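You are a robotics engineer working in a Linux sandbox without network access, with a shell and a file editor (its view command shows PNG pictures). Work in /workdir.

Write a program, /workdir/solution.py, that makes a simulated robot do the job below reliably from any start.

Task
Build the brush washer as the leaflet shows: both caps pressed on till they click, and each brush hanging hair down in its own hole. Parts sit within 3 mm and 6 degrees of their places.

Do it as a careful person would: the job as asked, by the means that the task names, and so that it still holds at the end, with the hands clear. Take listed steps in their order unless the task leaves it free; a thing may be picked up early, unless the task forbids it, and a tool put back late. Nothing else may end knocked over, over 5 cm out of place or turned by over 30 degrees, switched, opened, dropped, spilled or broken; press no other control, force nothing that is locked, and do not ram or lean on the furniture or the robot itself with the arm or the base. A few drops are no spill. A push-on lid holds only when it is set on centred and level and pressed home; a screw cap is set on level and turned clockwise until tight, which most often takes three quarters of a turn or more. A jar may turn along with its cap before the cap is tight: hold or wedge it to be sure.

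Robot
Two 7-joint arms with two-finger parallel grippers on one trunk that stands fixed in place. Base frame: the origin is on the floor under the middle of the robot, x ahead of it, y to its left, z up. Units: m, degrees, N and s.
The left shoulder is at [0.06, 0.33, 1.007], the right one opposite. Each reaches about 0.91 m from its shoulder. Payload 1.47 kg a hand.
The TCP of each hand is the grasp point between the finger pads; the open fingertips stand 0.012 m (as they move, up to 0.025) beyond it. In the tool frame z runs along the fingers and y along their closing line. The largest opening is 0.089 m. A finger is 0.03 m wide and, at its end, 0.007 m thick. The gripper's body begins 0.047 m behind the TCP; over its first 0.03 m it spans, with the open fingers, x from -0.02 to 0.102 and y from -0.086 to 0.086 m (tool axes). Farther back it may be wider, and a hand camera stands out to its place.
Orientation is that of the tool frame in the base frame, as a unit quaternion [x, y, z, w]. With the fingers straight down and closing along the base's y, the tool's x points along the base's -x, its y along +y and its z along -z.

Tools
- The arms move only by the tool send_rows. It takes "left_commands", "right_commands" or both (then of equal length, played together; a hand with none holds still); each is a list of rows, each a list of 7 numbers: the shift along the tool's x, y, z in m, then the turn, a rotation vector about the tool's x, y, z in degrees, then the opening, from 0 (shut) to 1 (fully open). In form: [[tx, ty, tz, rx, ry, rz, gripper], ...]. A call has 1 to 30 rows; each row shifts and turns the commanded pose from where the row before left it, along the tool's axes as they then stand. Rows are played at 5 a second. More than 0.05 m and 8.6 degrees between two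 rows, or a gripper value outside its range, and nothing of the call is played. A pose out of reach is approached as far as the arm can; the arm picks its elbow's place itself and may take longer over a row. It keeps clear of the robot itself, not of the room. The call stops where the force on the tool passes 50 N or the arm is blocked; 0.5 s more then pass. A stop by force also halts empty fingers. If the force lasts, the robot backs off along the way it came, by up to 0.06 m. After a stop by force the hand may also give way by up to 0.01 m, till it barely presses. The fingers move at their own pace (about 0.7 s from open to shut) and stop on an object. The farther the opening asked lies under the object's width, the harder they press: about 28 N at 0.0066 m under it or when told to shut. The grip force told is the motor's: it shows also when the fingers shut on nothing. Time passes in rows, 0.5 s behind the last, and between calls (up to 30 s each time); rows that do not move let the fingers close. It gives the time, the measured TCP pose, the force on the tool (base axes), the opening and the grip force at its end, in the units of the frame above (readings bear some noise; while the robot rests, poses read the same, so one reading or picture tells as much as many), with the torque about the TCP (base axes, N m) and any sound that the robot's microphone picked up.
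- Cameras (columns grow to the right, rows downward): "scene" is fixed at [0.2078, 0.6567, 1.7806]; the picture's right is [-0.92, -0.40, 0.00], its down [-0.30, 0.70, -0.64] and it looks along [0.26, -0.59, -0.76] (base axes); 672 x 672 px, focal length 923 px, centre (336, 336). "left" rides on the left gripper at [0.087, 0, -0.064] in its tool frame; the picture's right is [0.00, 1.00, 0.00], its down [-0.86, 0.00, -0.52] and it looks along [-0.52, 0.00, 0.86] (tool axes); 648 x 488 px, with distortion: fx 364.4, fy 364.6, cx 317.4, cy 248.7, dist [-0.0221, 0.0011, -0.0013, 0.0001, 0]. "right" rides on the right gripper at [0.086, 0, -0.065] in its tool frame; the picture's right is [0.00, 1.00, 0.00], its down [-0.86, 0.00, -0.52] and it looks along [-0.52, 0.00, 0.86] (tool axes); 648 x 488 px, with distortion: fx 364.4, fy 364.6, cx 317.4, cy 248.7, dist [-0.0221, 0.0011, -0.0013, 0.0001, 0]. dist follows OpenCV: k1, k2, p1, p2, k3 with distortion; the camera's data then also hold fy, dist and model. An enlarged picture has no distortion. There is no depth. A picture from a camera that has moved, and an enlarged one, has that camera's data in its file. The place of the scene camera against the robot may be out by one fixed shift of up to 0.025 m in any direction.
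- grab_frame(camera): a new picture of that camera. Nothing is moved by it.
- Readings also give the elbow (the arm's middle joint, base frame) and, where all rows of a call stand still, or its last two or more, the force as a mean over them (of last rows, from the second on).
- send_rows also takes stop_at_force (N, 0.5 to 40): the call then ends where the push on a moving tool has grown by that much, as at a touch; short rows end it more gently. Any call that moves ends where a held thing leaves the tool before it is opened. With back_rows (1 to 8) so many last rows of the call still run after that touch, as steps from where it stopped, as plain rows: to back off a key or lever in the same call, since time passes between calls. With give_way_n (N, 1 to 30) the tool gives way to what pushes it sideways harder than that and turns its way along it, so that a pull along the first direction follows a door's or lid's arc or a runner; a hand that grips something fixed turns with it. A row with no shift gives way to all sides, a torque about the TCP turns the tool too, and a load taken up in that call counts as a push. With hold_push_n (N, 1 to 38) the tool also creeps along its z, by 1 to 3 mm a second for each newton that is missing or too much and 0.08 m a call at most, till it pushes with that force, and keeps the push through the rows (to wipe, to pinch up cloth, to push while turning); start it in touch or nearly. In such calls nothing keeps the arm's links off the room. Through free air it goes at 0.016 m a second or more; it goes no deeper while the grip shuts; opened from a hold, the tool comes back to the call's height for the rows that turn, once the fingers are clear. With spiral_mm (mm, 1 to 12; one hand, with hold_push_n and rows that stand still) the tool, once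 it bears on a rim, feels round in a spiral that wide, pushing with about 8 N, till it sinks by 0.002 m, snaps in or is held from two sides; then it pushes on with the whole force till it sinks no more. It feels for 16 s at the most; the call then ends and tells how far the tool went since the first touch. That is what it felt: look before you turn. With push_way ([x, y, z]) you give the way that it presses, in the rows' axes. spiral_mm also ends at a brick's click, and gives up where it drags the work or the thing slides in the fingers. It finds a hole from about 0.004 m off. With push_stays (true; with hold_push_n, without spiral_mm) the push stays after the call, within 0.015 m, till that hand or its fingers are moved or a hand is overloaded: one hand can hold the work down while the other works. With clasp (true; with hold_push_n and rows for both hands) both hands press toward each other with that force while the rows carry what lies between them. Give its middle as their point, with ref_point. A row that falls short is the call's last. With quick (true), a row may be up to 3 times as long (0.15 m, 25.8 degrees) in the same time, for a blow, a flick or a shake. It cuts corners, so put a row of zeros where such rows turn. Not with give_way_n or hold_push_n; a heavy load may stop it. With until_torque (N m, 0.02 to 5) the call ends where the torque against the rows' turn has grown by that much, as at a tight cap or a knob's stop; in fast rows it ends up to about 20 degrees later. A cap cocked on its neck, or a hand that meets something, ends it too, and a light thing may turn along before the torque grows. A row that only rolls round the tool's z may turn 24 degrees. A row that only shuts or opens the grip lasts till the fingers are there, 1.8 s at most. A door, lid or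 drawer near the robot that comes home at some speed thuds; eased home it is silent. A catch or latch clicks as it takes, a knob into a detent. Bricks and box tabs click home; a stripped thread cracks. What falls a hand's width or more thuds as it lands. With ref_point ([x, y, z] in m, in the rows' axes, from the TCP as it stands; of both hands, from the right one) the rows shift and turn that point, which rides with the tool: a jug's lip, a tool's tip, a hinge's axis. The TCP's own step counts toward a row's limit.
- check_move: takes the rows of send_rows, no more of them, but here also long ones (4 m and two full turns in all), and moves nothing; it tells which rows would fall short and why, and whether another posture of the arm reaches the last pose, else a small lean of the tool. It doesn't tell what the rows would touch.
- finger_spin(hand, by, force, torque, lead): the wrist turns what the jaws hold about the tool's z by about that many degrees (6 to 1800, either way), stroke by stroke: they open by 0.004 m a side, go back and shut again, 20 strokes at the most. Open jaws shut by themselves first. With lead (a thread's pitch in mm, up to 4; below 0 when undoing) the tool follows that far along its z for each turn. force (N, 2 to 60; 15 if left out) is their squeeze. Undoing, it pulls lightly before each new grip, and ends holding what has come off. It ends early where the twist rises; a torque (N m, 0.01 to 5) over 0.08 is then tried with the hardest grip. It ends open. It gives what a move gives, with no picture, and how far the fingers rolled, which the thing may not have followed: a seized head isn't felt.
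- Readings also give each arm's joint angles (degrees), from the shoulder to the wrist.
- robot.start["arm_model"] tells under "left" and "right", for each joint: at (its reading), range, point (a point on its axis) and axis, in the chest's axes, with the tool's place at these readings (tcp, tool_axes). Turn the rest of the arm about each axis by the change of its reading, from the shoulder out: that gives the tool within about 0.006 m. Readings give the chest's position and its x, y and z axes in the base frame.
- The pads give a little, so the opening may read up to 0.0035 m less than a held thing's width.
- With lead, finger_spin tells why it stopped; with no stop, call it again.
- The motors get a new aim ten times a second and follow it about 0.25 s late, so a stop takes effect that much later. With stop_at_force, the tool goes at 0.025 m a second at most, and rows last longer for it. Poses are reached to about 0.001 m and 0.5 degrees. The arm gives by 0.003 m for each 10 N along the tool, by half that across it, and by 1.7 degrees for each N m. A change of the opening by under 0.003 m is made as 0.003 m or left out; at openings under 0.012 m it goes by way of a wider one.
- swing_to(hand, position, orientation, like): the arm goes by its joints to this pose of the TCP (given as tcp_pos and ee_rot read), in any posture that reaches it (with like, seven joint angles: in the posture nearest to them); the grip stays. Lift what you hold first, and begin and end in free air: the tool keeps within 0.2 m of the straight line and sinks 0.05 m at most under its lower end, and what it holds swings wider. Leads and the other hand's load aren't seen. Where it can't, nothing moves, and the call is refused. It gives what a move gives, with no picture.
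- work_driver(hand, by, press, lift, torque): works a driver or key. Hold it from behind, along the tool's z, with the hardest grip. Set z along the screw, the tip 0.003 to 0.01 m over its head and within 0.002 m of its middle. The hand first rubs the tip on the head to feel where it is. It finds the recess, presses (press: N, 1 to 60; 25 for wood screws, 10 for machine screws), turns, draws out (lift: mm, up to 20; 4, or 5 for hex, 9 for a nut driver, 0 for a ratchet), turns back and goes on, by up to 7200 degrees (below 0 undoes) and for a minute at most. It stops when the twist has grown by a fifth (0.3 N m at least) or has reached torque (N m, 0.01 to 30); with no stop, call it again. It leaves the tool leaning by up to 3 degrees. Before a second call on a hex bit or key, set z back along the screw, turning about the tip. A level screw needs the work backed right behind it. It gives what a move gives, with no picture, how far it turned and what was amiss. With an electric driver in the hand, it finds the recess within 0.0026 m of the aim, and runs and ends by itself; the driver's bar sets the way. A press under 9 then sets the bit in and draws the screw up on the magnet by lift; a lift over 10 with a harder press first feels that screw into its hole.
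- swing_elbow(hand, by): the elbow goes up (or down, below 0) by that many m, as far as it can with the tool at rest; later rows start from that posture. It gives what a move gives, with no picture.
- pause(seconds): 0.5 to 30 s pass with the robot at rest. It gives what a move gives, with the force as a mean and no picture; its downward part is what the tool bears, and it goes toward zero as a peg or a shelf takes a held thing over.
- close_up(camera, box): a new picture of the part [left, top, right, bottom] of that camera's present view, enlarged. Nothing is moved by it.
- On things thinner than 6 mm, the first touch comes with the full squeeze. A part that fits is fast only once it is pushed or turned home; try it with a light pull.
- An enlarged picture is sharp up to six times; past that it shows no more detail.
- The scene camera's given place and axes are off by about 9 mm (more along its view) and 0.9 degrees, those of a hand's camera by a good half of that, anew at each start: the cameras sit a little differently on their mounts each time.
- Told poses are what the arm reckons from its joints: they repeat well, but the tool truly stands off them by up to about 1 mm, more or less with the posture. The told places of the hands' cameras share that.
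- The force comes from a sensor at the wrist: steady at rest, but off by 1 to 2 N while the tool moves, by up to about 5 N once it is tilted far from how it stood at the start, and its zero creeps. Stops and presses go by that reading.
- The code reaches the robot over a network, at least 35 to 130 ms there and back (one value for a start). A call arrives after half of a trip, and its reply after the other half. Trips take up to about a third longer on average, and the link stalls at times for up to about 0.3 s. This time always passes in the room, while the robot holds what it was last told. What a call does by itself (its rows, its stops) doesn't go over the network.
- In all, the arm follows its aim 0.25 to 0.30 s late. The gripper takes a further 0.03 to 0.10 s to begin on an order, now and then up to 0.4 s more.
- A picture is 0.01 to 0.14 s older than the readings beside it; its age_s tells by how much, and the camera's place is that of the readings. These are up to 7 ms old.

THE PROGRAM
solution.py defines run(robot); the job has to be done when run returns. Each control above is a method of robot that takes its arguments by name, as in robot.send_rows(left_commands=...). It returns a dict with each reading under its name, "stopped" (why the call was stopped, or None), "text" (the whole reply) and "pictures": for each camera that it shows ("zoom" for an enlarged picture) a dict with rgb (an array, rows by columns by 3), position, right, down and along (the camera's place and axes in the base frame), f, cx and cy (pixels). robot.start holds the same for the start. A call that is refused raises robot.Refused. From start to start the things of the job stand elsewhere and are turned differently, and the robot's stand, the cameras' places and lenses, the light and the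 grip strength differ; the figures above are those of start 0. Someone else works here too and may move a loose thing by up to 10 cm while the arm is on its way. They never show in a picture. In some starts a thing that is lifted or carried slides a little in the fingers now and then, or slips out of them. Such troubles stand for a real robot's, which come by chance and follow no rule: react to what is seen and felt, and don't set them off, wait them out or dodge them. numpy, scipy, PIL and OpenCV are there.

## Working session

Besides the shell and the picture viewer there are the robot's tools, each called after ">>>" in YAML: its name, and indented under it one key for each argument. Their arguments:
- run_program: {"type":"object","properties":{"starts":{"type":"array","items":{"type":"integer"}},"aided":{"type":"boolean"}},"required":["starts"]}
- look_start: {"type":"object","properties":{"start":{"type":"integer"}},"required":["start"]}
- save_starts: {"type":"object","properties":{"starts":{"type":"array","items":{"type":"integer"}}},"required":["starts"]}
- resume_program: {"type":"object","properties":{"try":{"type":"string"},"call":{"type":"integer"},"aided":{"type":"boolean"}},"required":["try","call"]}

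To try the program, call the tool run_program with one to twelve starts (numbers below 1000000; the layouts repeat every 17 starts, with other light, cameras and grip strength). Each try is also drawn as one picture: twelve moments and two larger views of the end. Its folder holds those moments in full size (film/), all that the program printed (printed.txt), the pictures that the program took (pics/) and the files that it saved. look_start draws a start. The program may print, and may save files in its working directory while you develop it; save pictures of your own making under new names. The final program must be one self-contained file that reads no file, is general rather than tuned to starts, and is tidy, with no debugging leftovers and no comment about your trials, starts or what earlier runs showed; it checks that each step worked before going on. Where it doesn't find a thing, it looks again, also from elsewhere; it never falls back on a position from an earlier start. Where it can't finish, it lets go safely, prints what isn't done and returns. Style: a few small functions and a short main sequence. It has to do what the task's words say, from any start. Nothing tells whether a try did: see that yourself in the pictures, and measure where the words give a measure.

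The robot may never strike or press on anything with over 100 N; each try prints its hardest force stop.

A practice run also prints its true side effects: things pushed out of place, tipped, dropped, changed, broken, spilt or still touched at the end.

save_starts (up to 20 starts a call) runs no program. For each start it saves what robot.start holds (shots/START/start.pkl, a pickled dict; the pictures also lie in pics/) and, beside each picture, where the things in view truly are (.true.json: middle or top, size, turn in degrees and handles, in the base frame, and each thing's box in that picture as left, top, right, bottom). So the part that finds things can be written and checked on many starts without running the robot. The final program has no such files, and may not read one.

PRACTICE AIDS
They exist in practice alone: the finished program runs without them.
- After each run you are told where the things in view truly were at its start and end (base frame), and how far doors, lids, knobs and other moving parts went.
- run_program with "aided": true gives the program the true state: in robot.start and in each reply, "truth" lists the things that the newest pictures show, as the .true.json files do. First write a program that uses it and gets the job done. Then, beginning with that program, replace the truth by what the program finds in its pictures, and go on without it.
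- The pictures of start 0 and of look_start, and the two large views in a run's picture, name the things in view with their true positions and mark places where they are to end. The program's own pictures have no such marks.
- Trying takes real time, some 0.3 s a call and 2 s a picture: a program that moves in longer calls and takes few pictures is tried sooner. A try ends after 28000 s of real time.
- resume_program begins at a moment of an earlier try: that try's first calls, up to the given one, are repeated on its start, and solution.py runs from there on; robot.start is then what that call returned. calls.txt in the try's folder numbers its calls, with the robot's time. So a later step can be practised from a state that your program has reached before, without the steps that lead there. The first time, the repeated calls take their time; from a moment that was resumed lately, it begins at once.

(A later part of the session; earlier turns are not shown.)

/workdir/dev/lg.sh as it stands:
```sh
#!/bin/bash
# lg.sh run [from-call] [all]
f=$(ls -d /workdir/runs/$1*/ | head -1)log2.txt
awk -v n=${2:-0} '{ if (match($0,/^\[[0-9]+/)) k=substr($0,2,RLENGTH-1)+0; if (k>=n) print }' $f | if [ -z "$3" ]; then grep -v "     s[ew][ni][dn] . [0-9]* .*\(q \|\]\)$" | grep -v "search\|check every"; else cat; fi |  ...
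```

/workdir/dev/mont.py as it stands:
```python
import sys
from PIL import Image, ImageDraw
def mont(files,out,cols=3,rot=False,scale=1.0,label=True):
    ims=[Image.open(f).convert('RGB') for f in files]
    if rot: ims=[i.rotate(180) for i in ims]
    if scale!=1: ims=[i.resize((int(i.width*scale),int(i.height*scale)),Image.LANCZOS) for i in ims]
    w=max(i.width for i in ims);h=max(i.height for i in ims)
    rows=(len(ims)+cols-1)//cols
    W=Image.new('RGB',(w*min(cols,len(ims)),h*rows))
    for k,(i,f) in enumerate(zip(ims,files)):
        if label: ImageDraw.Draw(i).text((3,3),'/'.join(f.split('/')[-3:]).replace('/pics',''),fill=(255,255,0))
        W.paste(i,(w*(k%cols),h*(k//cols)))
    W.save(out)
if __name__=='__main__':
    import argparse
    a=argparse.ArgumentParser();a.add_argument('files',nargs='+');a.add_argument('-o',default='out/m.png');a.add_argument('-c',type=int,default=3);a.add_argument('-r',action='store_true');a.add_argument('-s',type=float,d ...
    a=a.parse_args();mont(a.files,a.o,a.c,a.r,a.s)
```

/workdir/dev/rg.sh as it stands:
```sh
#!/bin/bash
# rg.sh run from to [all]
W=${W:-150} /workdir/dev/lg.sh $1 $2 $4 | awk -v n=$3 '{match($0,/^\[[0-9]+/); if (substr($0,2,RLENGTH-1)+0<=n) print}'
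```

```bash
cd /workdir; cat runs/051_start196/printed.txt | head -40; grep -v "^\[[0-9]* [0-9]*s\]     " runs/051_start196/log2.txt | cut -c1-220 | sed -n 1,200p
```

```text
Trying again: the post is not where it should be.
Trying again: the cap is not where it should be.
Trying again: the fingers do not get down to the cap.
Trying again: the left arm has no free way.
Trying again: the fingers do not get down to the cap.
Trying again: the left arm has no free way.
Trying again: the fingers do not get down to the cap.
Stopped: the cap could not be put on. Not done: ['cap', 'cap', 'orange brush', 'teal brush', 'pink brush']
[6 16s]   search base 0.7s [705.2   4.8 760. ] [708.2   6.  760. ] [705.   11.7 760. ] [704.9   2.6 760. ]
[10 25s]   see base 0.72 at [699.2   8.7 770.4] moved [-5.9  4.  10.4] [ 0.1  0.  -0. ] err [ 2.2  4.7 10.4] tilt 0
[14 31s]   see base 0.69 at [701.3   8.6 771.3] moved [-3.8  3.8 11.3] [0.6 0.1 0. ] err [ 4.3  4.4 11.3] tilt 0
[18 38s]   see base 0.80 at [695.4   9.  770.4] moved [-9.8  4.2 10.4] [0.6 0.3 0. ] err [-1.5  4.9 10.4] tilt 0
[22 44s]   see base 0.75 at [701.4   7.8 771. ] moved [-3.7  3.1 11. ] [-0.2 -0.3  0.1] err [ 4.4  3.9 11. ] tilt 0
[26 52s]   see base 0.74 at [700.2   8.5 771.3] moved [-4.9  3.7 11.3] [0.3 0.1 0. ] err [ 3.3  4.4 11.3] tilt 0
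[26 52s] CAL yaw -88.90 [ 3.   0.7 10.9] [0.09, 0.3, -0.27] err [0.9 0.7 0. ] tilt 0 res 2.3
[30 59s]   search tray 0.5s [700.4 293.  760. ] [677.5 271.6 760. ] [657.2 292.  760. ] [707.1 292.9 760. ] [700.1 285.8 760. ] [698.8 249.7 760. ] [677.4 304.4 760. ] [701.1 314.9 760. ]
[32 61s]   see tray 0.81 at [700.3 293.  760. ] moved [-0.1  0.   0. ] [-0.  -0.  -0.1] err [ 1.3  0.  -1. ] tilt 0
[36 64s]   search pot 0.4s [667.3 359.3 764. ] [664.8 268.6 764. ] [864.5 191.3 760. ] [677.4 337.8 764. ]
[38 66s]   see pot 0.68 at [667.1 359.3 764. ] moved [-0.1 -0.   0. ] [ 0.  -0.  -1.5] err [0.1 0.3 0. ] tilt 0
[40 67s]   see pot 0.13 at [664.3 268.2 764. ] moved [-0.4 -0.4  0. ] [0.  0.  1.5] err [ -2.7 -90.8  -0. ] tilt 0
[42 69s]   see pot 0.16 at [868. 185. 760.] moved [ 3.5 -6.3 -0. ] [-0.  0. -0.] err [ 201. -174.   -4.] tilt 0
[44 70s]   see pot 0.13 at [673.6 346.4 764. ] moved [-3.8  8.6 -0. ] [-0. -0.  0.] err [  6.6 -12.6  -0. ] tilt 0
[44 70s]   search sieve 0.4s [664.1 269.6 764. ] [744.3 106.8 772. ] [668.2 359.7 764. ] [698.1 224.2 764. ] [723.8 105.8 772. ] [744.5 222.2 764. ]
[46 72s]   see sieve 0.72 at [663.9 269.2 764. ] moved [-0.1 -0.4  0. ] [ 0.  -0.  -0.1] err [0.9 0.2 0. ] tilt 0
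[46 72s]   search post 0.7s [760.4 364.8 766.1] [757.5 301.8 766. ] [860.  251.4 762.1] [802.7 190.7 762.2] [674.5 284.  766. ] [685.3 270.3 766. ] [859.4 188.1 762.1]
[48 74s]   see post 0.33 at [759.  363.1 766. ] moved [-1.4 -1.7 -0. ] [-0.8  0.4  0. ] err [1.5 1.1 0.5] tilt 0
[50 75s]   see post 0.72 at [755.5 301.  766. ] moved [-2.  -0.8 -0. ] [-0.3  0.6  0. ] err [ 0.7 -0.   0.5] tilt 0
[50 75s]   search post 0.4s [760.4 364.8 766.1] [860.  251.4 762.1] [802.7 190.7 762.2] [674.5 284.  766. ] [685.3 270.3 766. ] [859.4 188.1 762.1]
[52 77s]   see post 0.34 at [758.8 362.7 766. ] moved [-1.6 -2.1 -0.1] [-1.   0.5  0. ] err [1.4 0.9 0.5] tilt 0
[54 78s]   see post 0.22 at [864.8 250.4 762.1] moved [ 4.8 -1.  -0. ] [-0.1 -2.2  0. ] err [108.3 -53.9  -3.4] tilt 0
[56 80s]   see post 0.16 at [801.8 190.2 762.3] moved [-0.9 -0.5  0. ] [0. 0. 0.] err [  51.7 -111.8   -3.4] tilt 0
[58 81s]   see post 0.24 at [669.2 276.  766. ] moved [-5.2 -8.   0. ] [ 1.7 -0.1  0. ] err [-84.5 -26.4   0.5] tilt 0
[60 82s]   see post 0.25 at [677.6 268.4 766.2] moved [-7.6 -1.9  0.2] [-2.3 -1.8  0. ] err [-80.7 -29.7   0.6] tilt 0
[62 84s]   see post 0.31 at [855.1 179.6 762.1] moved [-4.3 -8.5  0. ] [-0.  0. -0.] err [ 101.1 -117.8   -3.4] tilt 0
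[62 84s]   search cap 0.2s [697.4 213.3 764. ] [752.5 211.2 764. ] [640.9 118.6 772. ] [753.2 120.  772. ]
[64 85s]   see cap 0.88 at [697.  212.8 764. ] moved [-0.3 -0.5 -0. ] [-0.  -0.   2.9] err [ 1.  -0.2 -0. ] tilt 0
[64 85s]   search cap 0.2s [752.5 211.2 764. ] [640.9 118.6 772. ] [753.2 120.  772. ]
[66 87s]   see cap 0.91 at [752.2 210.7 764. ] moved [-0.3 -0.4 -0. ] [-0.  -0.   5.9] err [ 1.2 -0.3 -0. ] tilt 0
[70 90s]   search post 0.4s [760.7 364.3 766. ] [655.1 237.8 766. ] [655.3 253.3 766.3] [651.3 332.7 766.7] [680.5 315.2 766.2]
[72 92s]   see post 0.47 at [755.5 358.9 766. ] moved [-5.2 -5.4 -0. ] [-1.8  2.   0. ] err [-0.1 -0.9  0.5] tilt 0
[74 93s]   see post 0.17 at [657.7 246.7 766.2] moved [2.5 8.9 0.2] [0.1 2.  0. ] err [-92.8 -54.3   0.6] tilt 0
[76 95s]   see post 0.21 at [668.9 259.  766.4] moved [13.6  5.7  0.1] [ 0.3 -0.4  0. ] err [-92.1 -42.8   0.6] tilt 0
[78 96s]   see post 0.16 at [651.3 337.3 767.2] moved [-0.   4.7  0.5] [ 1.9  0.2 -0. ] err [-107.2   26.2    1. ] tilt 0
[80 98s]   see post 0.14 at [675.4 319.6 766. ] moved [-5.2  4.4 -0.2] [2. 2. 0.] err [-79.9  19.7   0.5] tilt 0
[86 108s]   search base 1.4s [692.7  11.7 760. ] [692.8  16.8 760. ] [641.5  10.9 760. ]
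[90 118s]   see base 0.67 at [692.1   9.3 756.6] moved [-0.6 -2.4 -3.4] [ 0.3  0.5 -0.1] err [-4.8  5.2 -3.4] tilt 0
[94 124s]   see base 0.70 at [694.9  10.8 759.5] moved [ 2.1 -0.9 -0.5] [ 0.9  0.2 -0. ] err [-2.1  6.6 -0.5] tilt 0
[98 130s]   see base 0.71 at [689.7   6.1 757.9] moved [-3.1 -5.6 -2.1] [0.6 0.9 0.1] err [-7.1  2.  -2.1] tilt 0
[102 136s]   see base 0.73 at [698.3  10.9 758.4] moved [ 5.6 -0.7 -1.6] [ 0.7 -0.3  0.1] err [ 1.2  6.8 -1.6] tilt 0
[106 145s]   see base 0.71 at [693.7   9.3 758.3] moved [ 1.  -2.4 -1.7] [ 0.6  0.5 -0.1] err [-3.1  5.1 -1.7] tilt 0
[106 145s] CAL yaw -89.01 [ 3.2 -0.3 -1.8] [0.01, 0.81, -0.3] err [ 0.1 -0.5  0. ] tilt 0 res 1.6
[110 151s]   search tray 0.5s [ 695.3 -265.2  760. ] [ 646.7 -270.1  760. ] [ 612.7 -273.4  760. ] [ 694.7 -258.7  760. ] [ 646.  -263.4  760. ] [ 696.1 -272.4  760. ] [ 730.2 -261.8  760. ] [ 698.6 -299.6  760. ]
[112 153s]   see tray 0.82 at [ 695.4 -265.8  760. ] moved [ 0.  -0.6 -0. ] [-0.  0. -0.] err [ 0.4 -0.8  1. ] tilt 0
[116 156s]   search rail 0.7s [ 761.4 -259.   764. ] [ 756.4 -210.7  764. ] [ 766.3 -307.2  764. ] [ 760.4 -245.8  764. ] [ 758.3 -223.7  764. ] [ 709.  -129.9  760. ]
[118 158s]   see rail 0.74 at [ 760.9 -259.4  764. ] moved [-0.5 -0.4  0. ] [-0.  -0.  -0.2] err [-0.1 -0.4  0. ] tilt 0
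[118 158s]   search orange brush 0.5s [ 662.2 -183.3  778. ] [ 684.7 -406.7  778. ] [ 689. -445.  778.] [ 569.9 -351.4  778. ] [ 569.9 -351.4  778. ] [ 569.9 -351.4  778. ] [ 686.2 -421.3  778. ]
[120 160s]   see orange brush 0.57 at [ 662.7 -183.6  778. ] moved [ 0.5 -0.3 -0. ] [-0.  -0.  -0.3] err [-0.1 -1.2 -0. ] tilt 90
[122 161s]   see orange brush 0.40 at [ 684.1 -407.5  778. ] moved [-0.6 -0.8 -0. ] [-0.  -0.  -0.3] err [  4.8 -51.9  -0. ] tilt 90
[124 163s]   see orange brush 0.25 at [ 688.2 -441.7  778. ] moved [-0.9  3.2 -0. ] [-0.  -0.  -0.2] err [  8.3 -86.2  -0. ] tilt 90
[126 164s]   see orange brush 0.32 at [ 569.4 -349.6  778. ] moved [-0.5  1.8 -0. ] [-0.   0.   3.2] err [-15.  -72.1  -0. ] tilt 90
[128 165s]   see orange brush 0.29 at [ 569.4 -349.7  778. ] moved [-0.5  1.7 -0. ] [-0.   0.   3.3] err [-15.  -72.1  -0. ] tilt 90
[130 167s]   see orange brush 0.29 at [ 569.4 -349.6  778. ] moved [-0.5  1.8 -0. ] [-0.   0.   3.2] err [-15.  -72.1  -0. ] tilt 90
[132 168s]   see orange brush 0.42 at [ 684.1 -407.5  778. ] moved [-2.  13.8 -0. ] [-0.  -0.  -0.3] err [  4.8 -51.9  -0. ] tilt 90
[132 168s]   search teal brush 0.5s [ 706.3 -179.   778. ] [ 728.8 -402.5  778. ] [ 729.2 -407.9  778. ] [ 732.7 -440.5  778. ] [ 611.8 -338.9  778. ] [ 611.8 -338.9  778. ] [ 611.8 -338.9  778. ]
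[134 170s]   see teal brush 0.69 at [ 706.2 -179.4  778. ] moved [-0.  -0.4 -0. ] [ 0.  0. -0.] err [-0.3 -0.9 -0. ] tilt 90
[136 171s]   see teal brush 0.45 at [ 728.2 -403.2  778. ] moved [-0.6 -0.8 -0. ] [-0.  -0.  -0.3] err [  4.7 -51.7  -0. ] tilt 90
[138 173s]   see teal brush 0.45 at [ 728.1 -403.2  778. ] moved [-1.2  4.7 -0. ] [-0.  -0.  -0.3] err [  4.6 -51.6  -0. ] tilt 90
[140 174s]   see teal brush 0.25 at [ 732.2 -437.5  778. ] moved [-0.5  3.1 -0. ] [0. 0. 0.] err [  8.2 -86.   -0. ] tilt 90
[142 175s]   see teal brush 0.22 at [ 613.8 -341.5  778. ] moved [ 2.  -2.6  0. ] [ 0.  -0.   6.4] err [-14.3 -72.1  -0. ] tilt 90
[144 177s]   see teal brush 0.21 at [ 613.9 -341.3  778. ] moved [ 2.1 -2.4 -0. ] [ 0.  -0.   6.4] err [-14.2 -71.9  -0. ] tilt 90
[146 178s]   see teal brush 0.22 at [ 613.9 -341.5  778. ] moved [ 2.1 -2.6  0. ] [ 0.  -0.   6.5] err [-14.2 -72.1  -0. ] tilt 90
[146 178s]   search pink brush 0.5s [ 618.8 -187.3  778. ] [ 639.9 -411.1  778. ] [ 641.6 -448.6  778. ] [ 621.1 -229.4  778. ]
[148 180s]   see pink brush 0.65 at [ 619.1 -187.7  778. ] moved [ 0.3 -0.4  0. ] [-0.  -0.   0.2] err [ 0.1 -1.3  0. ] tilt 90
[150 181s]   see pink brush 0.51 at [ 640.2 -411.7  778. ] moved [ 0.4 -0.6  0. ] [-0.  -0.  -0.1] err [  4.9 -52.1  -0. ] tilt 90
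[152 183s]   see pink brush 0.13 at [ 643.  -447.2  778. ] moved [1.5 1.4 0. ] [0.  0.  0.3] err [  8.1 -87.6   0. ] tilt 90
[154 184s]   see pink brush 0.11 at [ 621.3 -223.5  778. ] moved [0.2 5.9 0. ] [-0.  -0.  -0.2] err [  3.4 -37.    0. ] tilt 90
[156 188s] ===== pot
[157 188s] PLAN pot left grip [0] head -5 roll -0.00 ext 0.417 crowd 0.0; head -29 roll 0.00 ext 0.498 crowd 0.0; 1.3s
[161 201s]   see pot 0.59 at [666.3 359.5 764. ] moved [-0.9  0.2  0. ] [ 0.  -0.  -2.7] err [-0.7  0.5  0. ] tilt 0
[164 206s]   see pot 0.56 at [665.9 359.8 764. ] moved [-0.4  0.3  0. ] [ 0.  -0.  -1.7] err [-1.1  0.8  0. ] tilt 0
[168 211s] DROPPLAN {'teal brush': 1, 'post': 1}
[169 212s] VANT pot [-20.  60.   0.]
[173 219s]   see base 0.67 at [697.6   4.9 760. ] moved [0.5 1.4 0. ] [ 0.  -0.   0.1] err [0.6 0.9 0. ] tilt 0
[175 220s]   held pot 0.51 at [-21.7   2.3  36.6] moved [ 1.   2.2 -0.6] [0.  0.2 0. ] err [-0.1  0.1  0.3] tilt 0
[187 232s]   see base 0.36 at [698.4   6.  760. ] moved [ 0.8  1.2 -0. ] [ 0.  -0.   0.3] err [1.4 2.  0. ] tilt 0
[187 232s]   see pot 0.66 at [667.5   3.9 772. ] moved [-0.9 -1.4  0. ] [ 0.  -0.  -1.4] err [-0.5  0.9  0. ] tilt 0
[189 239s] ===== sieve
[190 239s] PLAN sieve left grip [0] head -32 roll -0.00 ext 0.423 crowd 0.0; head -29 roll -0.00 ext 0.492 crowd 1.7; 1.1s
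[194 251s]   see sieve 0.72 at [662.1 269.4 764. ] moved [-1.8  0.3  0. ] [-0.  -0.   0.1] err [-0.9  0.4  0. ] tilt 0
[197 256s]   see sieve 0.65 at [662.1 269.5 764. ] moved [0. 0. 0.] [-0.  -0.   0.1] err [-0.9  0.5  0. ] tilt 0
[202 262s] VANT sieve [ 0. 60.  0.]
[206 268s]   see base 0.61 at [697.2   4.6 760. ] moved [-1.2 -1.4 -0. ] [ 0.   0.  -0.3] err [ 0.2  0.6 -0. ] tilt 0
[206 268s]   see pot 0.75 at [667.3   3.5 772. ] moved [ 0.1 -0.5 -0. ] [ 0.  -0.  -1.8] err [-0.7  0.5 -0. ] tilt 0
[208 269s]   held sieve 0.49 at [-32.6   1.5  67.3] moved [ 0.9  1.1 -1.3] [ 0.3 -0.2  0.2] err [0.  0.1 1.3] tilt 1
[224 286s]   see base 0.31 at [697.6   3.7 760. ] moved [ 0.4 -0.9  0. ] [-0.   0.  -0.5] err [ 0.6 -0.3  0. ] tilt 0
[224 286s]   see sieve 0.69 at [666.3   4.7 776. ] moved [-1.3  1.3  0. ] [-0.  -0.   0.3] err [-0.7 -0.3  0. ] tilt 0
[226 292s] ===== post
[227 292s] PLAN post left grip [0] head 0 roll -0.00 ext 0.496 crowd 0.0; head -29 roll -0.00 ext 0.595 crowd 0.0; 4.3s
[231 304s]   see post 0.77 at [753.4 300.9 766. ] moved [-2.1 -0.2  0. ] [ 0.   0.3 -0. ] err [-0.9 -0.2  0.5] tilt 0
[234 309s]   see post 0.73 at [753.5 300.7 766. ] moved [ 0.1 -0.1  0. ] [ 0.  0. -0.] err [-0.8 -0.4  0.5] tilt 0
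[239 314s] VANT post [ 0. 40.  0.]
[239 314s] DROP post 0 of 10
[244 321s]   see base 0.60 at [697.3   3.2 760. ] moved [-0.3 -0.5  0. ] [-0.  -0.  -0.2] err [0.3 0.2 0. ] tilt 0
[246 322s]   held post 0.20 at [-68.3   2.4 109. ] moved [-4.   2.2 -1.2] [-0.3  0.2 -0.2] err [-1.4  0.3 29.4] tilt 4
[246 322s]   held post 0.67 at [-88.3   2.3 130.9] moved [-13.1   2.1   3.9] [-0. -4.  0.] err [-0.6 -0.4 -0. ] tilt 4
[258 336s]   see base 0.58 at [697.7   2.9 760. ] moved [ 0.5 -0.3 -0. ] [ 0.   0.  -0.1] err [ 0.7 -0.1 -0. ] tilt 0
[258 336s]   see post 0.66 at [733.5 -92.1 774.1] moved [-0.8 -0.2  0.1] [-0.2  0.2  0. ] err [-0.2  0.1  0.6] tilt 0
[260 342s] ===== post
[261 342s] PLAN post left grip [0] head 0 roll 0.02 ext 0.501 crowd 0.0; head -15 roll -0.00 ext 0.512 crowd 0.0; 5.1s
[265 354s]   see post 0.11 at [757.8 372.6 766.2] moved [ 2.3 13.7  0.2] [ 1.8 -4.2  0. ] err [-6.6 55.4  0.6] tilt 0
[265 354s] MISHAP the post is not where it should be
[273 365s]   search post 1.2s [753.2 322.4 766.3] [821.4 249.  762.2] [695.2 207.8 768.9] [741.2 192.2 767.6] [821.9 240.8 762.1] [821.  210.7 762.6] [727.7 179.2 766.4] [764.6 353.7 766.7]
[275 367s]   see post 0.67 at [758.7 314.7 766. ] moved [ 5.5 -7.7 -0.3] [-3.  -2.2  0. ] err [-0.7 -1.2  0.5] tilt 0
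[277 368s]   see post 0.19 at [821.2 247.7 762. ] moved [-0.3 -1.3 -0.1] [-0.1 -2.   0. ] err [ 62.3 -68.5  -3.5] tilt 0
[279 370s]   see post 0.24 at [699.9 197.8 770.7] moved [ 4.6 -9.9  1.8] [-4.3 -1.9  0. ] err [-55.  -97.6   2.3] tilt 0
[281 371s]   see post 0.16 at [740.3 182.1 769.3] moved [ -0.9 -10.1   1.7] [-4.1  0.4 -0.1] err [ -21.3 -116.1    1.8] tilt 0
[283 372s]   see post 0.21 at [826.7 237.4 762.2] moved [ 4.8 -3.4  0.1] [ 0.  -1.9 -0. ] err [ 64.3 -81.9  -3.4] tilt 0
[285 374s]   see post 0.15 at [826.5 200.4 762.1] moved [  5.5 -10.3  -0.5] [-4.1 -0.1  0. ] err [  69.6 -116.6   -3.5] tilt 0
[287 375s]   see post 0.14 at [728.  183.1 766.5] moved [0.3 4.  0.1] [ 1.9 -0.   0. ] err [ -25.6 -135.6    0.7] tilt 0
[289 376s]   see post 0.14 at [762.4 354.6 767.1] moved [-2.2  1.   0.4] [0.  1.7 0. ] err [12.6 37.1  0.9] tilt 0
[292 380s] PLAN post left grip [0] head 0 roll 0.00 ext 0.500 crowd 0.0; head -15 roll -0.00 ext 0.512 crowd 0.0; 7.3s
[296 394s]   see post 0.75 at [758.7 314.9 766. ] moved [-0.   0.2  0. ] [ 0.1  0.1 -0. ] err [-0.6 -1.1  0.5] tilt 0
[299 399s]   see post 0.68 at [758.6 315.2 766. ] moved [-0.1  0.3  0. ] [0.  0.1 0. ] err [-0.6 -0.9  0.5] tilt 0
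[304 405s] VANT post [ 0. 40.  0.]
[308 408s]   see base 0.59 at [697.    3.1 760. ] moved [-0.8  0.2 -0. ] [0.  0.  0.1] err [-0.   0.1 -0. ] tilt 0
[310 410s]   held post 0.56 at [-64.    1.6 111.7] moved [0.6 0.7 1.4] [0.5 0.5 0.3] err [-0.8 -0.4 -0.3] tilt 1
[322 424s]   see base 0.62 at [697.    3.1 760. ] moved [ 0.1  0.  -0. ] [ 0.  0. -0.] err [ 0.   0.1 -0. ] tilt 0
[322 424s]   see post 0.56 at [731.6  98.2 774. ] moved [-0.8 -0.2  0. ] [-0.2  1.1  0. ] err [-0.9  0.4  0.5] tilt 1
[324 430s] ===== rail
[325 430s] PLAN rail right grip [3] head 96 roll 0.10 ext 0.626 crowd 2.8; head 90 roll -0.00 ext 0.631 crowd 0.0; 2.8s
[329 445s]   see rail 0.72 at [ 760.2 -259.7  764. ] moved [-0.7 -0.2  0. ] [-0. -0.  0.] err [-0.8 -0.7  0. ] tilt 0
[332 450s]   see rail 0.68 at [ 760.4 -260.1  764. ] moved [ 0.2 -0.5  0. ] [-0. -0. -0.] err [-0.6 -1.1  0. ] tilt 0
[337 456s] VANT rail [-40.  60.   0.]
[341 463s]   see base 0.61 at [696.9   2.1 760. ] moved [-0.2 -1.   0. ] [ 0.   0.  -0.2] err [-0.1 -0.9 -0. ] tilt 0
[341 463s]   see post 0.52 at [731.8  97.3 774.2] moved [-0.7  0.1  0.2] [-0.1  1.2  0. ] err [-0.6 -0.5  0.6] tilt 1
[341 463s] VANT rail [ -40. -100.    0.]
[345 469s]   see base 0.38 at [696.8   2.8 760. ] moved [-0.1  0.7 -0. ] [0.  0.  0.2] err [-0.2 -0.2 -0. ] tilt 0
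[345 469s]   see post 0.39 at [733.4 -93.  774.2] moved [-0.2 -1.2  0.2] [-0.1  0.3 -0. ] err [-0.2 -0.9  0.7] tilt 0
[347 470s]   held rail 0.69 at [24.6 -0.4 53.5] moved [-0.8 -0.3  1.3] [0.4 0.1 0.2] err [-0.1 -2.2  0.5] tilt 6
[363 488s]   see base 0.49 at [696.7   2.3 760. ] moved [-0.1 -0.6 -0. ] [ 0. -0. -0.] err [-0.3 -0.7 -0. ] tilt 0
[363 488s]   see rail 0.63 at [732.7   4.4 913. ] moved [-0.   1.9  0. ] [-0.   0.   0.7] err [-0.3 -1.6 -0. ] tilt 0
[365 494s] ===== cap
[366 494s] PLAN cap left grip [0] head -11 roll 0.00 ext 0.423 crowd 2.5; head -30 roll -0.00 ext 0.564 crowd 0.5; 3.3s
[370 509s]   see cap 0.03 at [695.3 203.3 764. ] moved [-1.7 -9.5 -0. ] [ 0. -0.  3.] err [ 9.3 31.3 -0. ] tilt 0
[370 509s] MISHAP the cap is not where it should be
[378 521s]   search cap 1.0s [728.7 139.3 760. ] [685.1 171.1 760. ] [752.  115.1 772. ] [497.3 187.6 760. ]
[380 522s]   see cap 0.87 at [728.5 139.  760. ] moved [-0.2 -0.4  0. ] [ 0.  0. -3.] err [-0.5 -1.  -4. ] tilt 0
[383 526s] PLAN cap left grip [0] head -69 roll -0.00 ext 0.534 crowd 2.7; head -30 roll -0.00 ext 0.564 crowd 0.5; 5.0s
[387 544s]   see cap 0.57 at [727.8 140.9 760. ] moved [-0.7  2.   0. ] [ 0.   0.  -1.5] err [-1.2  0.9 -4. ] tilt 0
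[390 549s]   see cap 0.32 at [727.4 141.3 760. ] moved [-0.3  0.4  0. ] [-0.   0.  -5.9] err [-1.6  1.3 -4. ] tilt 0
[398 558s] MISHAP the fingers do not get down to the cap
[406 574s]   search cap 0.8s [729.4 139.7 760. ] [685.6 172.  760. ] [693.2 175.2 770. ] [846.9 215.8 760. ] [848.2 196.6 770. ] [842.6  -5.4 770. ] [844.5 110.4 770. ] [846.4  19.5 760. ] [699.2   9.6 782. ]
[408 576s]   see cap 0.87 at [729.  139.8 760. ] moved [-0.4  0.1  0. ] [-0. -0. -0.] err [ 0.  -0.2 -4. ] tilt 0
[408 576s]   see cap 0.90 at [729.1 139.6 761.7] moved [-0.3 -0.1  1.7] [-0.8 -0.3 -0. ] err [ 0.  -0.3 -2.3] tilt 0
[418 592s] TRI cap 0.62 at [729.3 138.4 763.6] axis [-0.02, 0.02, 1.0] err [ 0.1 -1.4 -0.4] tilt 0 3.7s
[418 592s] TRI cap 0.62 at [729.4 138.4 763.6] axis [-0.03, 0.02, 1.0] err [ 0.2 -1.4 -0.5] tilt 0 4.3s
[420 596s]   see cap 0.88 at [684.9 171.7 760. ] moved [-0.6 -0.4  0. ] [-0. -0.  0.] err [-1.1 -0.3 -4. ] tilt 0
[420 596s]   see cap 0.89 at [685.1 171.5 760.7] moved [-0.5 -0.5  0.7] [-0.3 -0.4 -1.5] err [-1.  -0.4 -3.3] tilt 0
[430 612s] TRI cap 0.39 at [686.3 169.7 763.2] axis [-0.06, 0.02, 1.0] err [-0.2 -2.1 -0.8] tilt 0 2.4s
[430 612s] TRI cap 0.38 at [684.2 173.1 762.7] axis [0.1, -0.2, 0.97] err [-1.  -0.5 -1.5] tilt 0 1.4s
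[432 617s]   see cap 0.31 at [693.5 174.9 770. ] moved [ 0.3 -0.3 -0. ] [-0.   0.  -1.5] err [ 0.1 -0.1 -2. ] tilt 0
[432 617s]   see cap 0.37 at [692.5 175.5 752.3] moved [ -0.8   0.3 -17.7] [-0.8  1.8 -1. ] err [ -0.9   0.5 -19.5] tilt 0
[442 635s] TRI cap 0.30 at [689.  175.2 772.1] axis [-0.86, -0.5, 0.05] err [-3.9 -0.9  0.4] tilt 0 1.3s
[442 635s] TRI cap 0.28 at [680.  165.9 767.4] axis [0.92, 0.37, -0.08] err [ 1.3 -3.1 -5.2] tilt 0 2.2s
[444 640s]   see cap 0.25 at [848.1 215.4 760. ] moved [ 1.2 -0.4  0. ] [0. 0. 0.] err [119.1  75.4  -4. ] tilt 0
[444 640s]   see cap 0.35 at [850.2 219.1 740. ] moved [  3.3   3.3 -20. ] [2.3 0.5 0.7] err [121.3  78.8 -24. ] tilt 0
[454 656s] TRI cap 0.09 at [858.8 220.1 776.5] axis [0.39, 0.05, 0.92] err [132.9  80.5  11.9] tilt 0 2.0s
[454 656s] TRI cap 0.09 at [839.1 218.  736. ] axis [-0.2, 0.39, 0.9] err [108.5  81.2 -28.8] tilt 0 2.0s
[456 660s]   see cap 0.35 at [858.8 195.  770. ] moved [10.6 -1.6 -0. ] [-0.  -0.   2.8] err [121.8  55.6  -2. ] tilt 0
[456 660s]   see cap 0.38 at [858.5 194.8 771.6] moved [10.3 -1.8  1.6] [-0.1 -1.5  2.9] err [121.5  55.4  -0.6] tilt 0
[466 676s] TRI cap 0.17 at [849.9 204.7 767.8] axis [-0.95, 0.11, -0.28] err [113.3  65.6  -6.4] tilt 0 1.8s
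[466 676s] TRI cap 0.17 at [838.5 208.2 759.6] axis [0.96, -0.15, 0.24] err [117.1  67.  -10.5] tilt 0 2.0s
[468 681s]   see cap 0.22 at [840.5  -4.  770. ] moved [-2.1  1.3  0. ] [-0.  -0.   3.7] err [ 103.7 -142.3   -2. ] tilt 0
[468 681s]   see cap 0.24 at [842.4  -6.  764.2] moved [-0.2 -0.6 -5.8] [-0.5 -1.9  2.8] err [ 105.6 -144.2   -8.1] tilt 0
[470 683s]   see cap 0.30 at [854.4 107.3 770. ] moved [ 9.9 -3.1  0. ] [0. 0. 1.] err [117.5 -31.6  -2. ] tilt 0
[470 683s]   see cap 0.34 at [858.5 103.9 766.5] moved [14.  -6.5 -3.5] [-0.1 -0.5 -2.1] err [121.7 -34.6  -5.6] tilt 0
[480 700s] TRI cap 0.21 at [842.8 116.4 781.8] axis [-0.94, 0.17, -0.29] err [106.2 -22.3   7.4] tilt 0 1.5s
[480 700s] TRI cap 0.13 at [834.8 119.5 751.5] axis [0.95, -0.16, 0.26] err [113.4 -21.8 -18.4] tilt 0 2.0s
[482 704s]   see cap 0.26 at [842.7  23.3 760. ] moved [-3.7  3.7  0. ] [-0. -0. -3.] err [ 113.7 -116.7   -4. ] tilt 0
[482 704s]   see cap 0.29 at [846.   19.7 749.7] moved [ -0.4   0.2 -10.3] [-0.8 -0.9  0. ] err [ 116.9 -120.2  -14.3] tilt 0
[484 706s]   see cap 0.11 at [708.8   4.1 782. ] moved [ 9.6 -5.5  0. ] [-0.   0.   0.5] err [ -12.2 -135.7   10. ] tilt 0
[484 706s]   see cap 0.75 at [707.2   0.9 761.5] moved [  8.   -8.7 -20.5] [-0.   2.9 -0.1] err [ -13.8 -139.   -10.9] tilt 0
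[494 722s] TRI cap 0.12 at [695.5   6.8 780.3] axis [0.98, -0.1, -0.15] err [ -25.6 -134.     7. ] tilt 0 0.5s
[494 722s] TRI cap 0.10 at [708.5  13.7 783.4] axis [-0.99, -0.04, 0.11] err [ -28.4 -126.6   12.3] tilt 0 0.7s
[498 730s] PLAN cap left grip [0] head -62 roll -0.01 ext 0.515 crowd 2.0; head -45 roll -0.00 ext 0.568 crowd 0.6; 7.7s
[498 730s] MISHAP the left arm has no free way
[502 741s]   search cap 0.8s [729.8 140.  760. ] [679.8 167.5 770. ] [685.9 172.3 760. ] [842.7 128.2 760. ] [854.   43.6 770. ] [698.9   1.4 782. ] [844.1  -6.2 770. ]
[504 743s]   see cap 0.78 at [729.3 140.1 760. ] moved [-0.5  0.1  0. ] [-0. -0.  3.] err [ 0.3  0.1 -4. ] tilt 0
[504 743s]   see cap 0.85 at [729.3 139.8 762.5] moved [-0.5 -0.2  2.5] [-1.1 -0.   0. ] err [ 0.3 -0.1 -1.5] tilt 0
[514 760s] TRI cap 0.72 at [730.2 139.8 763.3] axis [-0.01, 0.05, 1.0] err [ 1.2  0.2 -0.7] tilt 0 1.5s
[514 760s] TRI cap 0.76 at [730.4 140.2 762.7] axis [-0.0, 0.03, 1.0] err [ 1.4  0.5 -1.3] tilt 0 2.1s
[518 770s] PLAN cap left grip [0] head -69 roll 0.01 ext 0.536 crowd 1.1; head -30 roll -0.00 ext 0.564 crowd 0.5; 5.2s
[522 788s]   see cap 0.72 at [728.1 140.5 762.7] moved [-2.3  0.3  0. ] [0. 0. 1.] err [-0.9  0.8 -1.3] tilt 0
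[525 793s]   see cap 0.59 at [728.1 140.8 762.7] moved [-0.   0.3  0. ] [ 0.   0.  -1.2] err [-1.   1.1 -1.3] tilt 0
[533 801s] MISHAP the fingers do not get down to the cap
[541 814s]   search cap 0.7s [679.9 166.9 770. ] [729.5 139.9 760. ] [685.8 172.  760. ] [890.1 130.5 770. ] [843.  127.4 760. ] [848.4 216.6 760. ] [843.5  -3.  770. ]
[543 816s]   see cap 0.27 at [681.9 166.  770. ] moved [ 2.1 -0.8 -0. ] [ 0.  -0.  -0.6] err [ 2.  -0.7 -2. ] tilt 0
[543 816s]   see cap 0.26 at [681.7 166.2 768.5] moved [ 1.9 -0.7 -1.5] [ 0.2 -0.3 -1.1] err [ 1.8 -0.6 -3.5] tilt 0
[545 818s]   see cap 0.86 at [729.2 139.9 760. ] moved [-0.3  0.1  0. ] [-0.  -0.  -1.5] err [ 0.2 -0.1 -4. ] tilt 0
[545 818s]   see cap 0.90 at [729.3 139.7 762.2] moved [-0.2 -0.2  2.2] [-0.8 -0.3 -1.5] err [ 0.2 -0.2 -1.8] tilt 0
[555 835s] TRI cap 0.76 at [730.1 140.4 762.2] axis [-0.0, 0.02, 1.0] err [ 1.1  0.5 -1.8] tilt 0 1.4s
[555 835s] TRI cap 0.76 at [730.1 140.4 762.1] axis [-0.0, 0.02, 1.0] err [ 1.1  0.5 -1.9] tilt 0 1.4s
[559 843s] PLAN cap left grip [0] head -50 roll 0.01 ext 0.495 crowd 2.9; head -30 roll -0.00 ext 0.564 crowd 0.5; 6.3s
[559 843s] MISHAP the left arm has no free way
[563 853s]   search cap 0.7s [686.2 172.1 760. ] [730. 140. 760.] [890.  130.3 770. ] [843.  127.6 760. ] [848.8 196.9 770. ] [843.8  -3.4 770. ]
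[565 854s]   see cap 0.86 at [685.7 171.8 760. ] moved [-0.5 -0.3  0. ] [-0. -0. -3.] err [-0.3 -0.2 -4. ] tilt 0
[565 854s]   see cap 0.89 at [685.9 171.7 761.3] moved [-0.3 -0.5  1.3] [-0.3 -0.3 -0. ] err [-0.2 -0.3 -2.7] tilt 0
[575 870s] TRI cap 0.42 at [686.1 169.4 763.2] axis [0.03, -0.01, 1.0] err [ 0.3 -2.6 -0.8] tilt 0 1.5s
```

View /workdir/runs/051_start196/film.png

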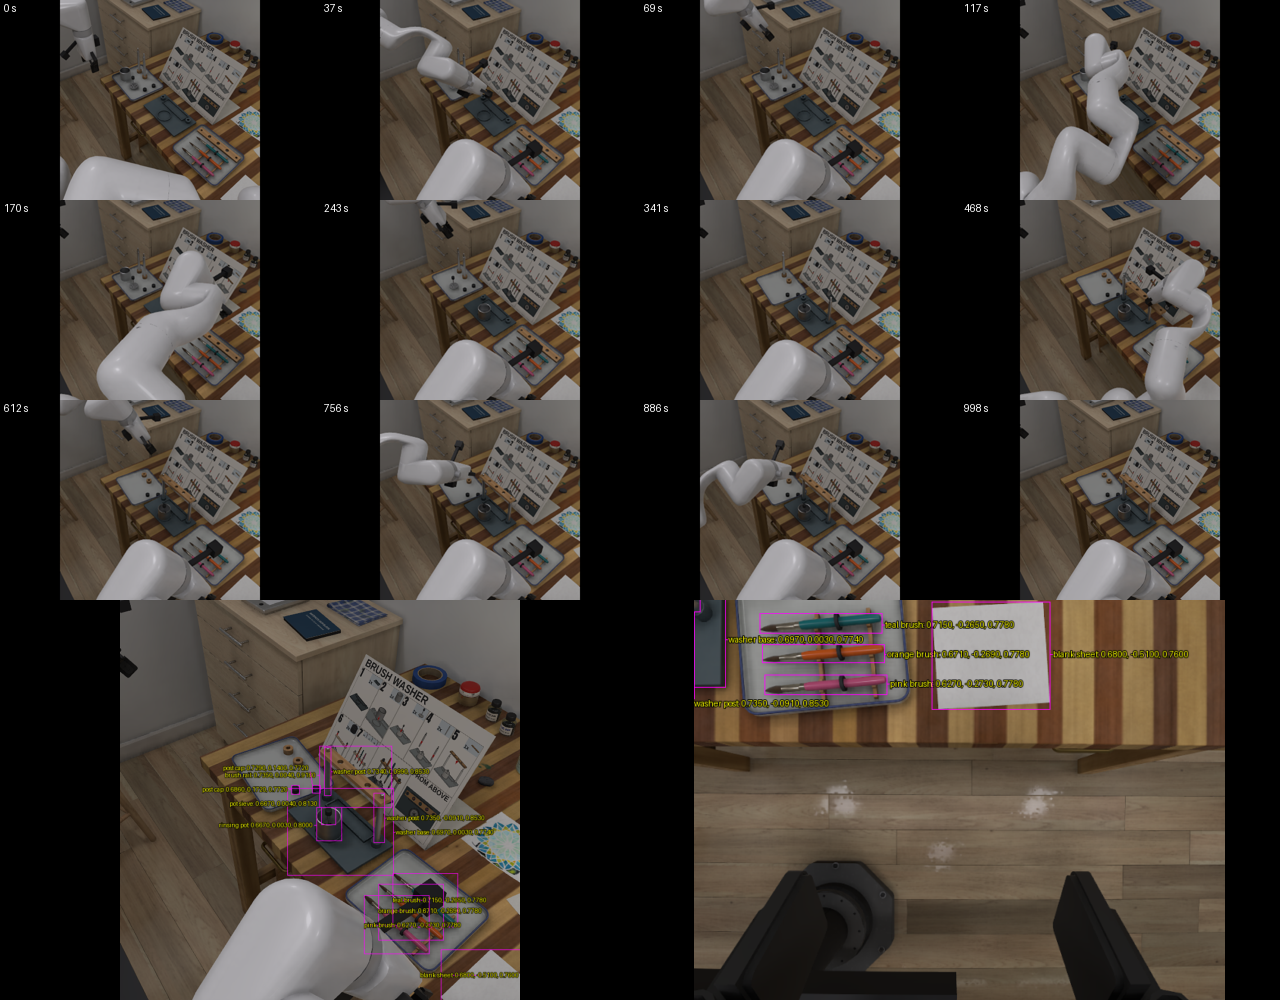

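```bash
cd /workdir; ls runs/051_start196/pics | sed -n '1,400p' | tr '\n' ' ' | cut -c1-3000; echo; W=170 dev/rg.sh 051_start196 259 268 all;  W=170 dev/rg.sh 051_start196 383 402 all
```

```text
000_left.json 000_left.png 000_right.json 000_right.png 000_scene.json 000_scene.png 008_zoom.json 008_zoom.png 014_zoom.json 014_zoom.png 019_zoom.json 019_zoom.png 024_zoom.json 024_zoom.png 029_zoom.json 029_zoom.png 034_zoom.json 034_zoom.png 040_zoom.json 040_zoom.png 042_zoom.json 042_zoom.png 047_zoom.json 047_zoom.png 049_zoom.json 049_zoom.png 051_zoom.json 051_zoom.png 054_zoom.json 054_zoom.png 056_zoom.json 056_zoom.png 058_zoom.json 058_zoom.png 060_zoom.json 060_zoom.png 063_zoom.json 063_zoom.png 065_zoom.json 065_zoom.png 067_zoom.json 067_zoom.png 070_zoom.json 070_zoom.png 072_zoom.json 072_zoom.png 074_zoom.json 074_zoom.png 076_zoom.json 076_zoom.png 079_zoom.json 079_zoom.png 081_zoom.json 081_zoom.png 086_zoom.json 086_zoom.png 088_zoom.json 088_zoom.png 090_zoom.json 090_zoom.png 092_zoom.json 092_zoom.png 095_zoom.json 095_zoom.png 097_zoom.json 097_zoom.png 105_zoom.json 105_zoom.png 110_zoom.json 110_zoom.png 115_zoom.json 115_zoom.png 119_zoom.json 119_zoom.png 124_zoom.json 124_zoom.png 129_zoom.json 129_zoom.png 133_zoom.json 133_zoom.png 136_zoom.json 136_zoom.png 140_zoom.json 140_zoom.png 142_zoom.json 142_zoom.png 144_zoom.json 144_zoom.png 147_zoom.json 147_zoom.png 149_zoom.json 149_zoom.png 151_zoom.json 151_zoom.png 153_zoom.json 153_zoom.png 155_zoom.json 155_zoom.png 157_zoom.json 157_zoom.png 160_zoom.json 160_zoom.png 162_zoom.json 162_zoom.png 164_zoom.json 164_zoom.png 166_zoom.json 166_zoom.png 168_zoom.json 168_zoom.png 170_zoom.json 170_zoom.png 172_zoom.json 172_zoom.png 175_zoom.json 175_zoom.png 177_zoom.json 177_zoom.png 179_zoom.json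 179_zoom.png 181_zoom.json 181_zoom.png 189_zoom.json 189_zoom.png 193_zoom.json 193_zoom.png 203_zoom.json 203_zoom.png 205_zoom.json 205_zoom.png 218_zoom.json 218_zoom.png 226_zoom.json 226_zoom.png 230_zoom.json 230_zoom.png 239_zoom.json 239_zoom.png 241_zoom.json 241_zoom.png 259_zoom.json 259_zoom.png 267_zoom.json 267_zoom.png 270_zoom.json 270_zoom.png 281_zoom.json 281_zoom.png 283_zoom.json 283_zoom.png 295_zoom.json 295_zoom.png 303_zoom.json 303_zoom.png 312_zoom.json 312_zoom.png 314_zoom.json 314_zoom.png 316_zoom.json 316_zoom.png 318_zoom.json 318_zoom.png 320_zoom.json 320_zoom.png 322_zoom.json 322_zoom.png 324_zoom.json 324_zoom.png 326_zoom.json 326_zoom.png 328_zoom.json 328_zoom.png 336_zoom.json 336_zoom.png 339_zoom.json 339_zoom.png 349_zoom.json 349_zoom.png 351_zoom.json 351_zoom.png 364_zoom.json 364_zoom.png 372_zoom.json 372_zoom.png 375_zoom.json 375_zoom.png 384_zoom.json 384_zoom.png 389_zoom.json 389_zoom.png 391_zoom.json 391_zoom.png 407_zoom.json 407_zoom.png 415_zoom.json 415_zoom.png 424_zoom.json 424_zoom.png 426_zoom.json 426_zoom.png 433_zoom.json 433_zoom.png 437_zoom.json 437_zoom.png 453_zoom.json 453_zoom.png 455_zoom.json 455_zoom.png 460_zoom.json 460_zoom.png 464_zoom.json 464_zoom.png 468_zoom.json 468_zoom.png 472_zoom.json 472_zoom.png 476_zoom.json 476_zoom.png 481_zoom.json 481_zoom.png 485_zoom.json 485_zoom.png

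[259 341s] send l 19 [ 418.3 449.8 1101.3] F [0.3, 0.5, 0.3] w 88.9 0 q [-115, 83, 139, 136, -63, 90, 31]
[260 342s] send l 1 [ 420.1 449.4 1099.5] F [0.1, 0.0, -0.1] w 88.9 0 q 
[260 342s] ===== post
[261 342s] check every row is in reach
[261 342s] PLAN post left grip [0] head 0 roll 0.02 ext 0.501 crowd 0.0; head -15 roll -0.00 ext 0.512 crowd 0.0; 5.1s
[262 348s] send l 10 [ 752.6 362.1 1099.5] F [0.2, 0.1, 0.1] w 34.3 0 q [-54, 62, 100, 78, -78, 76, 30]
[263 352s] send l 3 [752.2 360.4 993.1] F [0.5, -0.2, 0.2] w 34.3 0 q 
[265 354s] see post 0.11 at [757.8 372.6 766.2] moved [ 2.3 13.7 0.2] [ 1.8 -4.2 0. ] err [-6.6 55.4 0.6] tilt 0
[265 354s] MISHAP the post is not where it should be
[266 355s] send l 1 [ 751.5 361. 1000.1] F [0.2, 0.0, -0.2] w 34.3 0 q 
[267 356s] send l 1 [ 751.6 361. 1000.2] F [0.4, 0.1, -0.1] w 88.9 0 q 
[268 359s] send l 12 [ 420. 448.9 1100.2] F [0.3, -0.1, -0.1] w 88.9 0 q [-115, 83, 139, 136, -63, 89, 31]
[383 526s] check every row is in reach
[383 526s] PLAN cap left grip [0] head -69 roll -0.00 ext 0.534 crowd 2.7; head -30 roll -0.00 ext 0.564 crowd 0.5; 5.0s
[384 534s] send l 12 [ 726.2 148.1 1100.7] F [0.0, -0.1, 0.1] w 35.6 0 q [-37, 79, 113, 71, -64, 76, -30]
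[385 543s] send l 6 [725.3 144.3 889.8] F [0.3, 0.2, -0.1] w 35.6 0 q 
[387 544s] see cap 0.57 at [727.8 140.9 760. ] moved [-0.7 2. 0. ] [ 0. 0. -1.5] err [-1.2 0.9 -4. ] tilt 0
[388 548s] send l 2 [726.2 147.8 819.7] F [0.2, 0.1, 0.0] w 35.6 0 q 
[390 549s] see cap 0.32 at [727.4 141.3 760. ] moved [-0.3 0.4 0. ] [-0. 0. -5.9] err [-1.6 1.3 -4. ] tilt 0
[391 550s] send l 1 [725.7 147.7 813.2] F [0.3, 0.3, 0.2] w 35.6 0 q 
[392 551s] send l 1 [725.7 148.2 807.8] F [0.1, -0.4, 0.0] w 35.6 0 q 
[393 553s] send l 4 [726.1 149.1 799.5] F [0.4, 0.5, 0.4] w 35.6 0 q stopped in row 4 (left hand): 
[394 554s] send l 1 [726. 148.8 799.7] F [0.1, 0.4, 0.2] w 35.6 0 q 
[395 555s] send l 2 [724.2 147.7 814.3] F [0.3, 0.2, -0.1] w 35.6 0 q 
[396 556s] send l 1 [724.5 148. 807.4] F [-0.2, 0.3, 0.1] w 35.6 0 q 
[397 557s] send l 4 [725.1 148.3 801.4] F [0.1, -0.1, 0.5] w 35.6 0 q stopped in row 4 (left hand): 
[398 558s] send l 1 [725.1 148.2 801.4] F [0.4, -0.2, 0.5] w 35.6 0 q 
[398 558s] MISHAP the fingers do not get down to the cap
[399 560s] send l 5 [ 725.2 148.4 1000.3] F [0.3, 0.1, -0.1] w 35.6 0 q 
[400 561s] send l 1 [ 724.9 147.7 1000.9] F [0.5, 0.0, 0.0] w 88.4 0 q 
[401 565s] send l 14 [ 420.3 449. 1099.3] F [0.5, -0.3, 0.0] w 88.4 0 q [-121, 78, 138, 137, -60, 83, 28]
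[402 567s] send l 1 [ 418.4 450.2 1099.5] F [0.6, -0.1, 0.0] w 88.4 0 q 
```

```bash
cd /workdir; python3 dev/mont.py runs/051_start196/pics/{040,303,312,424}_zoom.png runs/051_start196/v380_cap.jpg runs/051_start196/v390_cap.jpg -c 3 -s 0.8 -o out/a.png; grep -n "" runs/051_start196/calls.txt | sed -n '255,275p' | cut -c1-200
```

```text
255:255 333.2 s send_rows
256:256 334.5 s send_rows
257:257 335.6 s pause
258:258 335.7 s close_up
259:259 340.7 s send_rows
260:260 341.6 s send_rows
261:261 344.1 s check_move
262:262 347.6 s send_rows
263:263 352.5 s send_rows
264:264 353.6 s pause
265:265 353.7 s close_up
266:266 354.8 s send_rows
267:267 356.0 s send_rows
268:268 359.1 s send_rows
269:269 360.2 s send_rows
270:270 363.1 s send_rows
271:271 364.1 s send_rows
272:272 365.2 s pause
273:273 365.3 s close_up
274:274 366.9 s pause
275:275 367.0 s close_up
```

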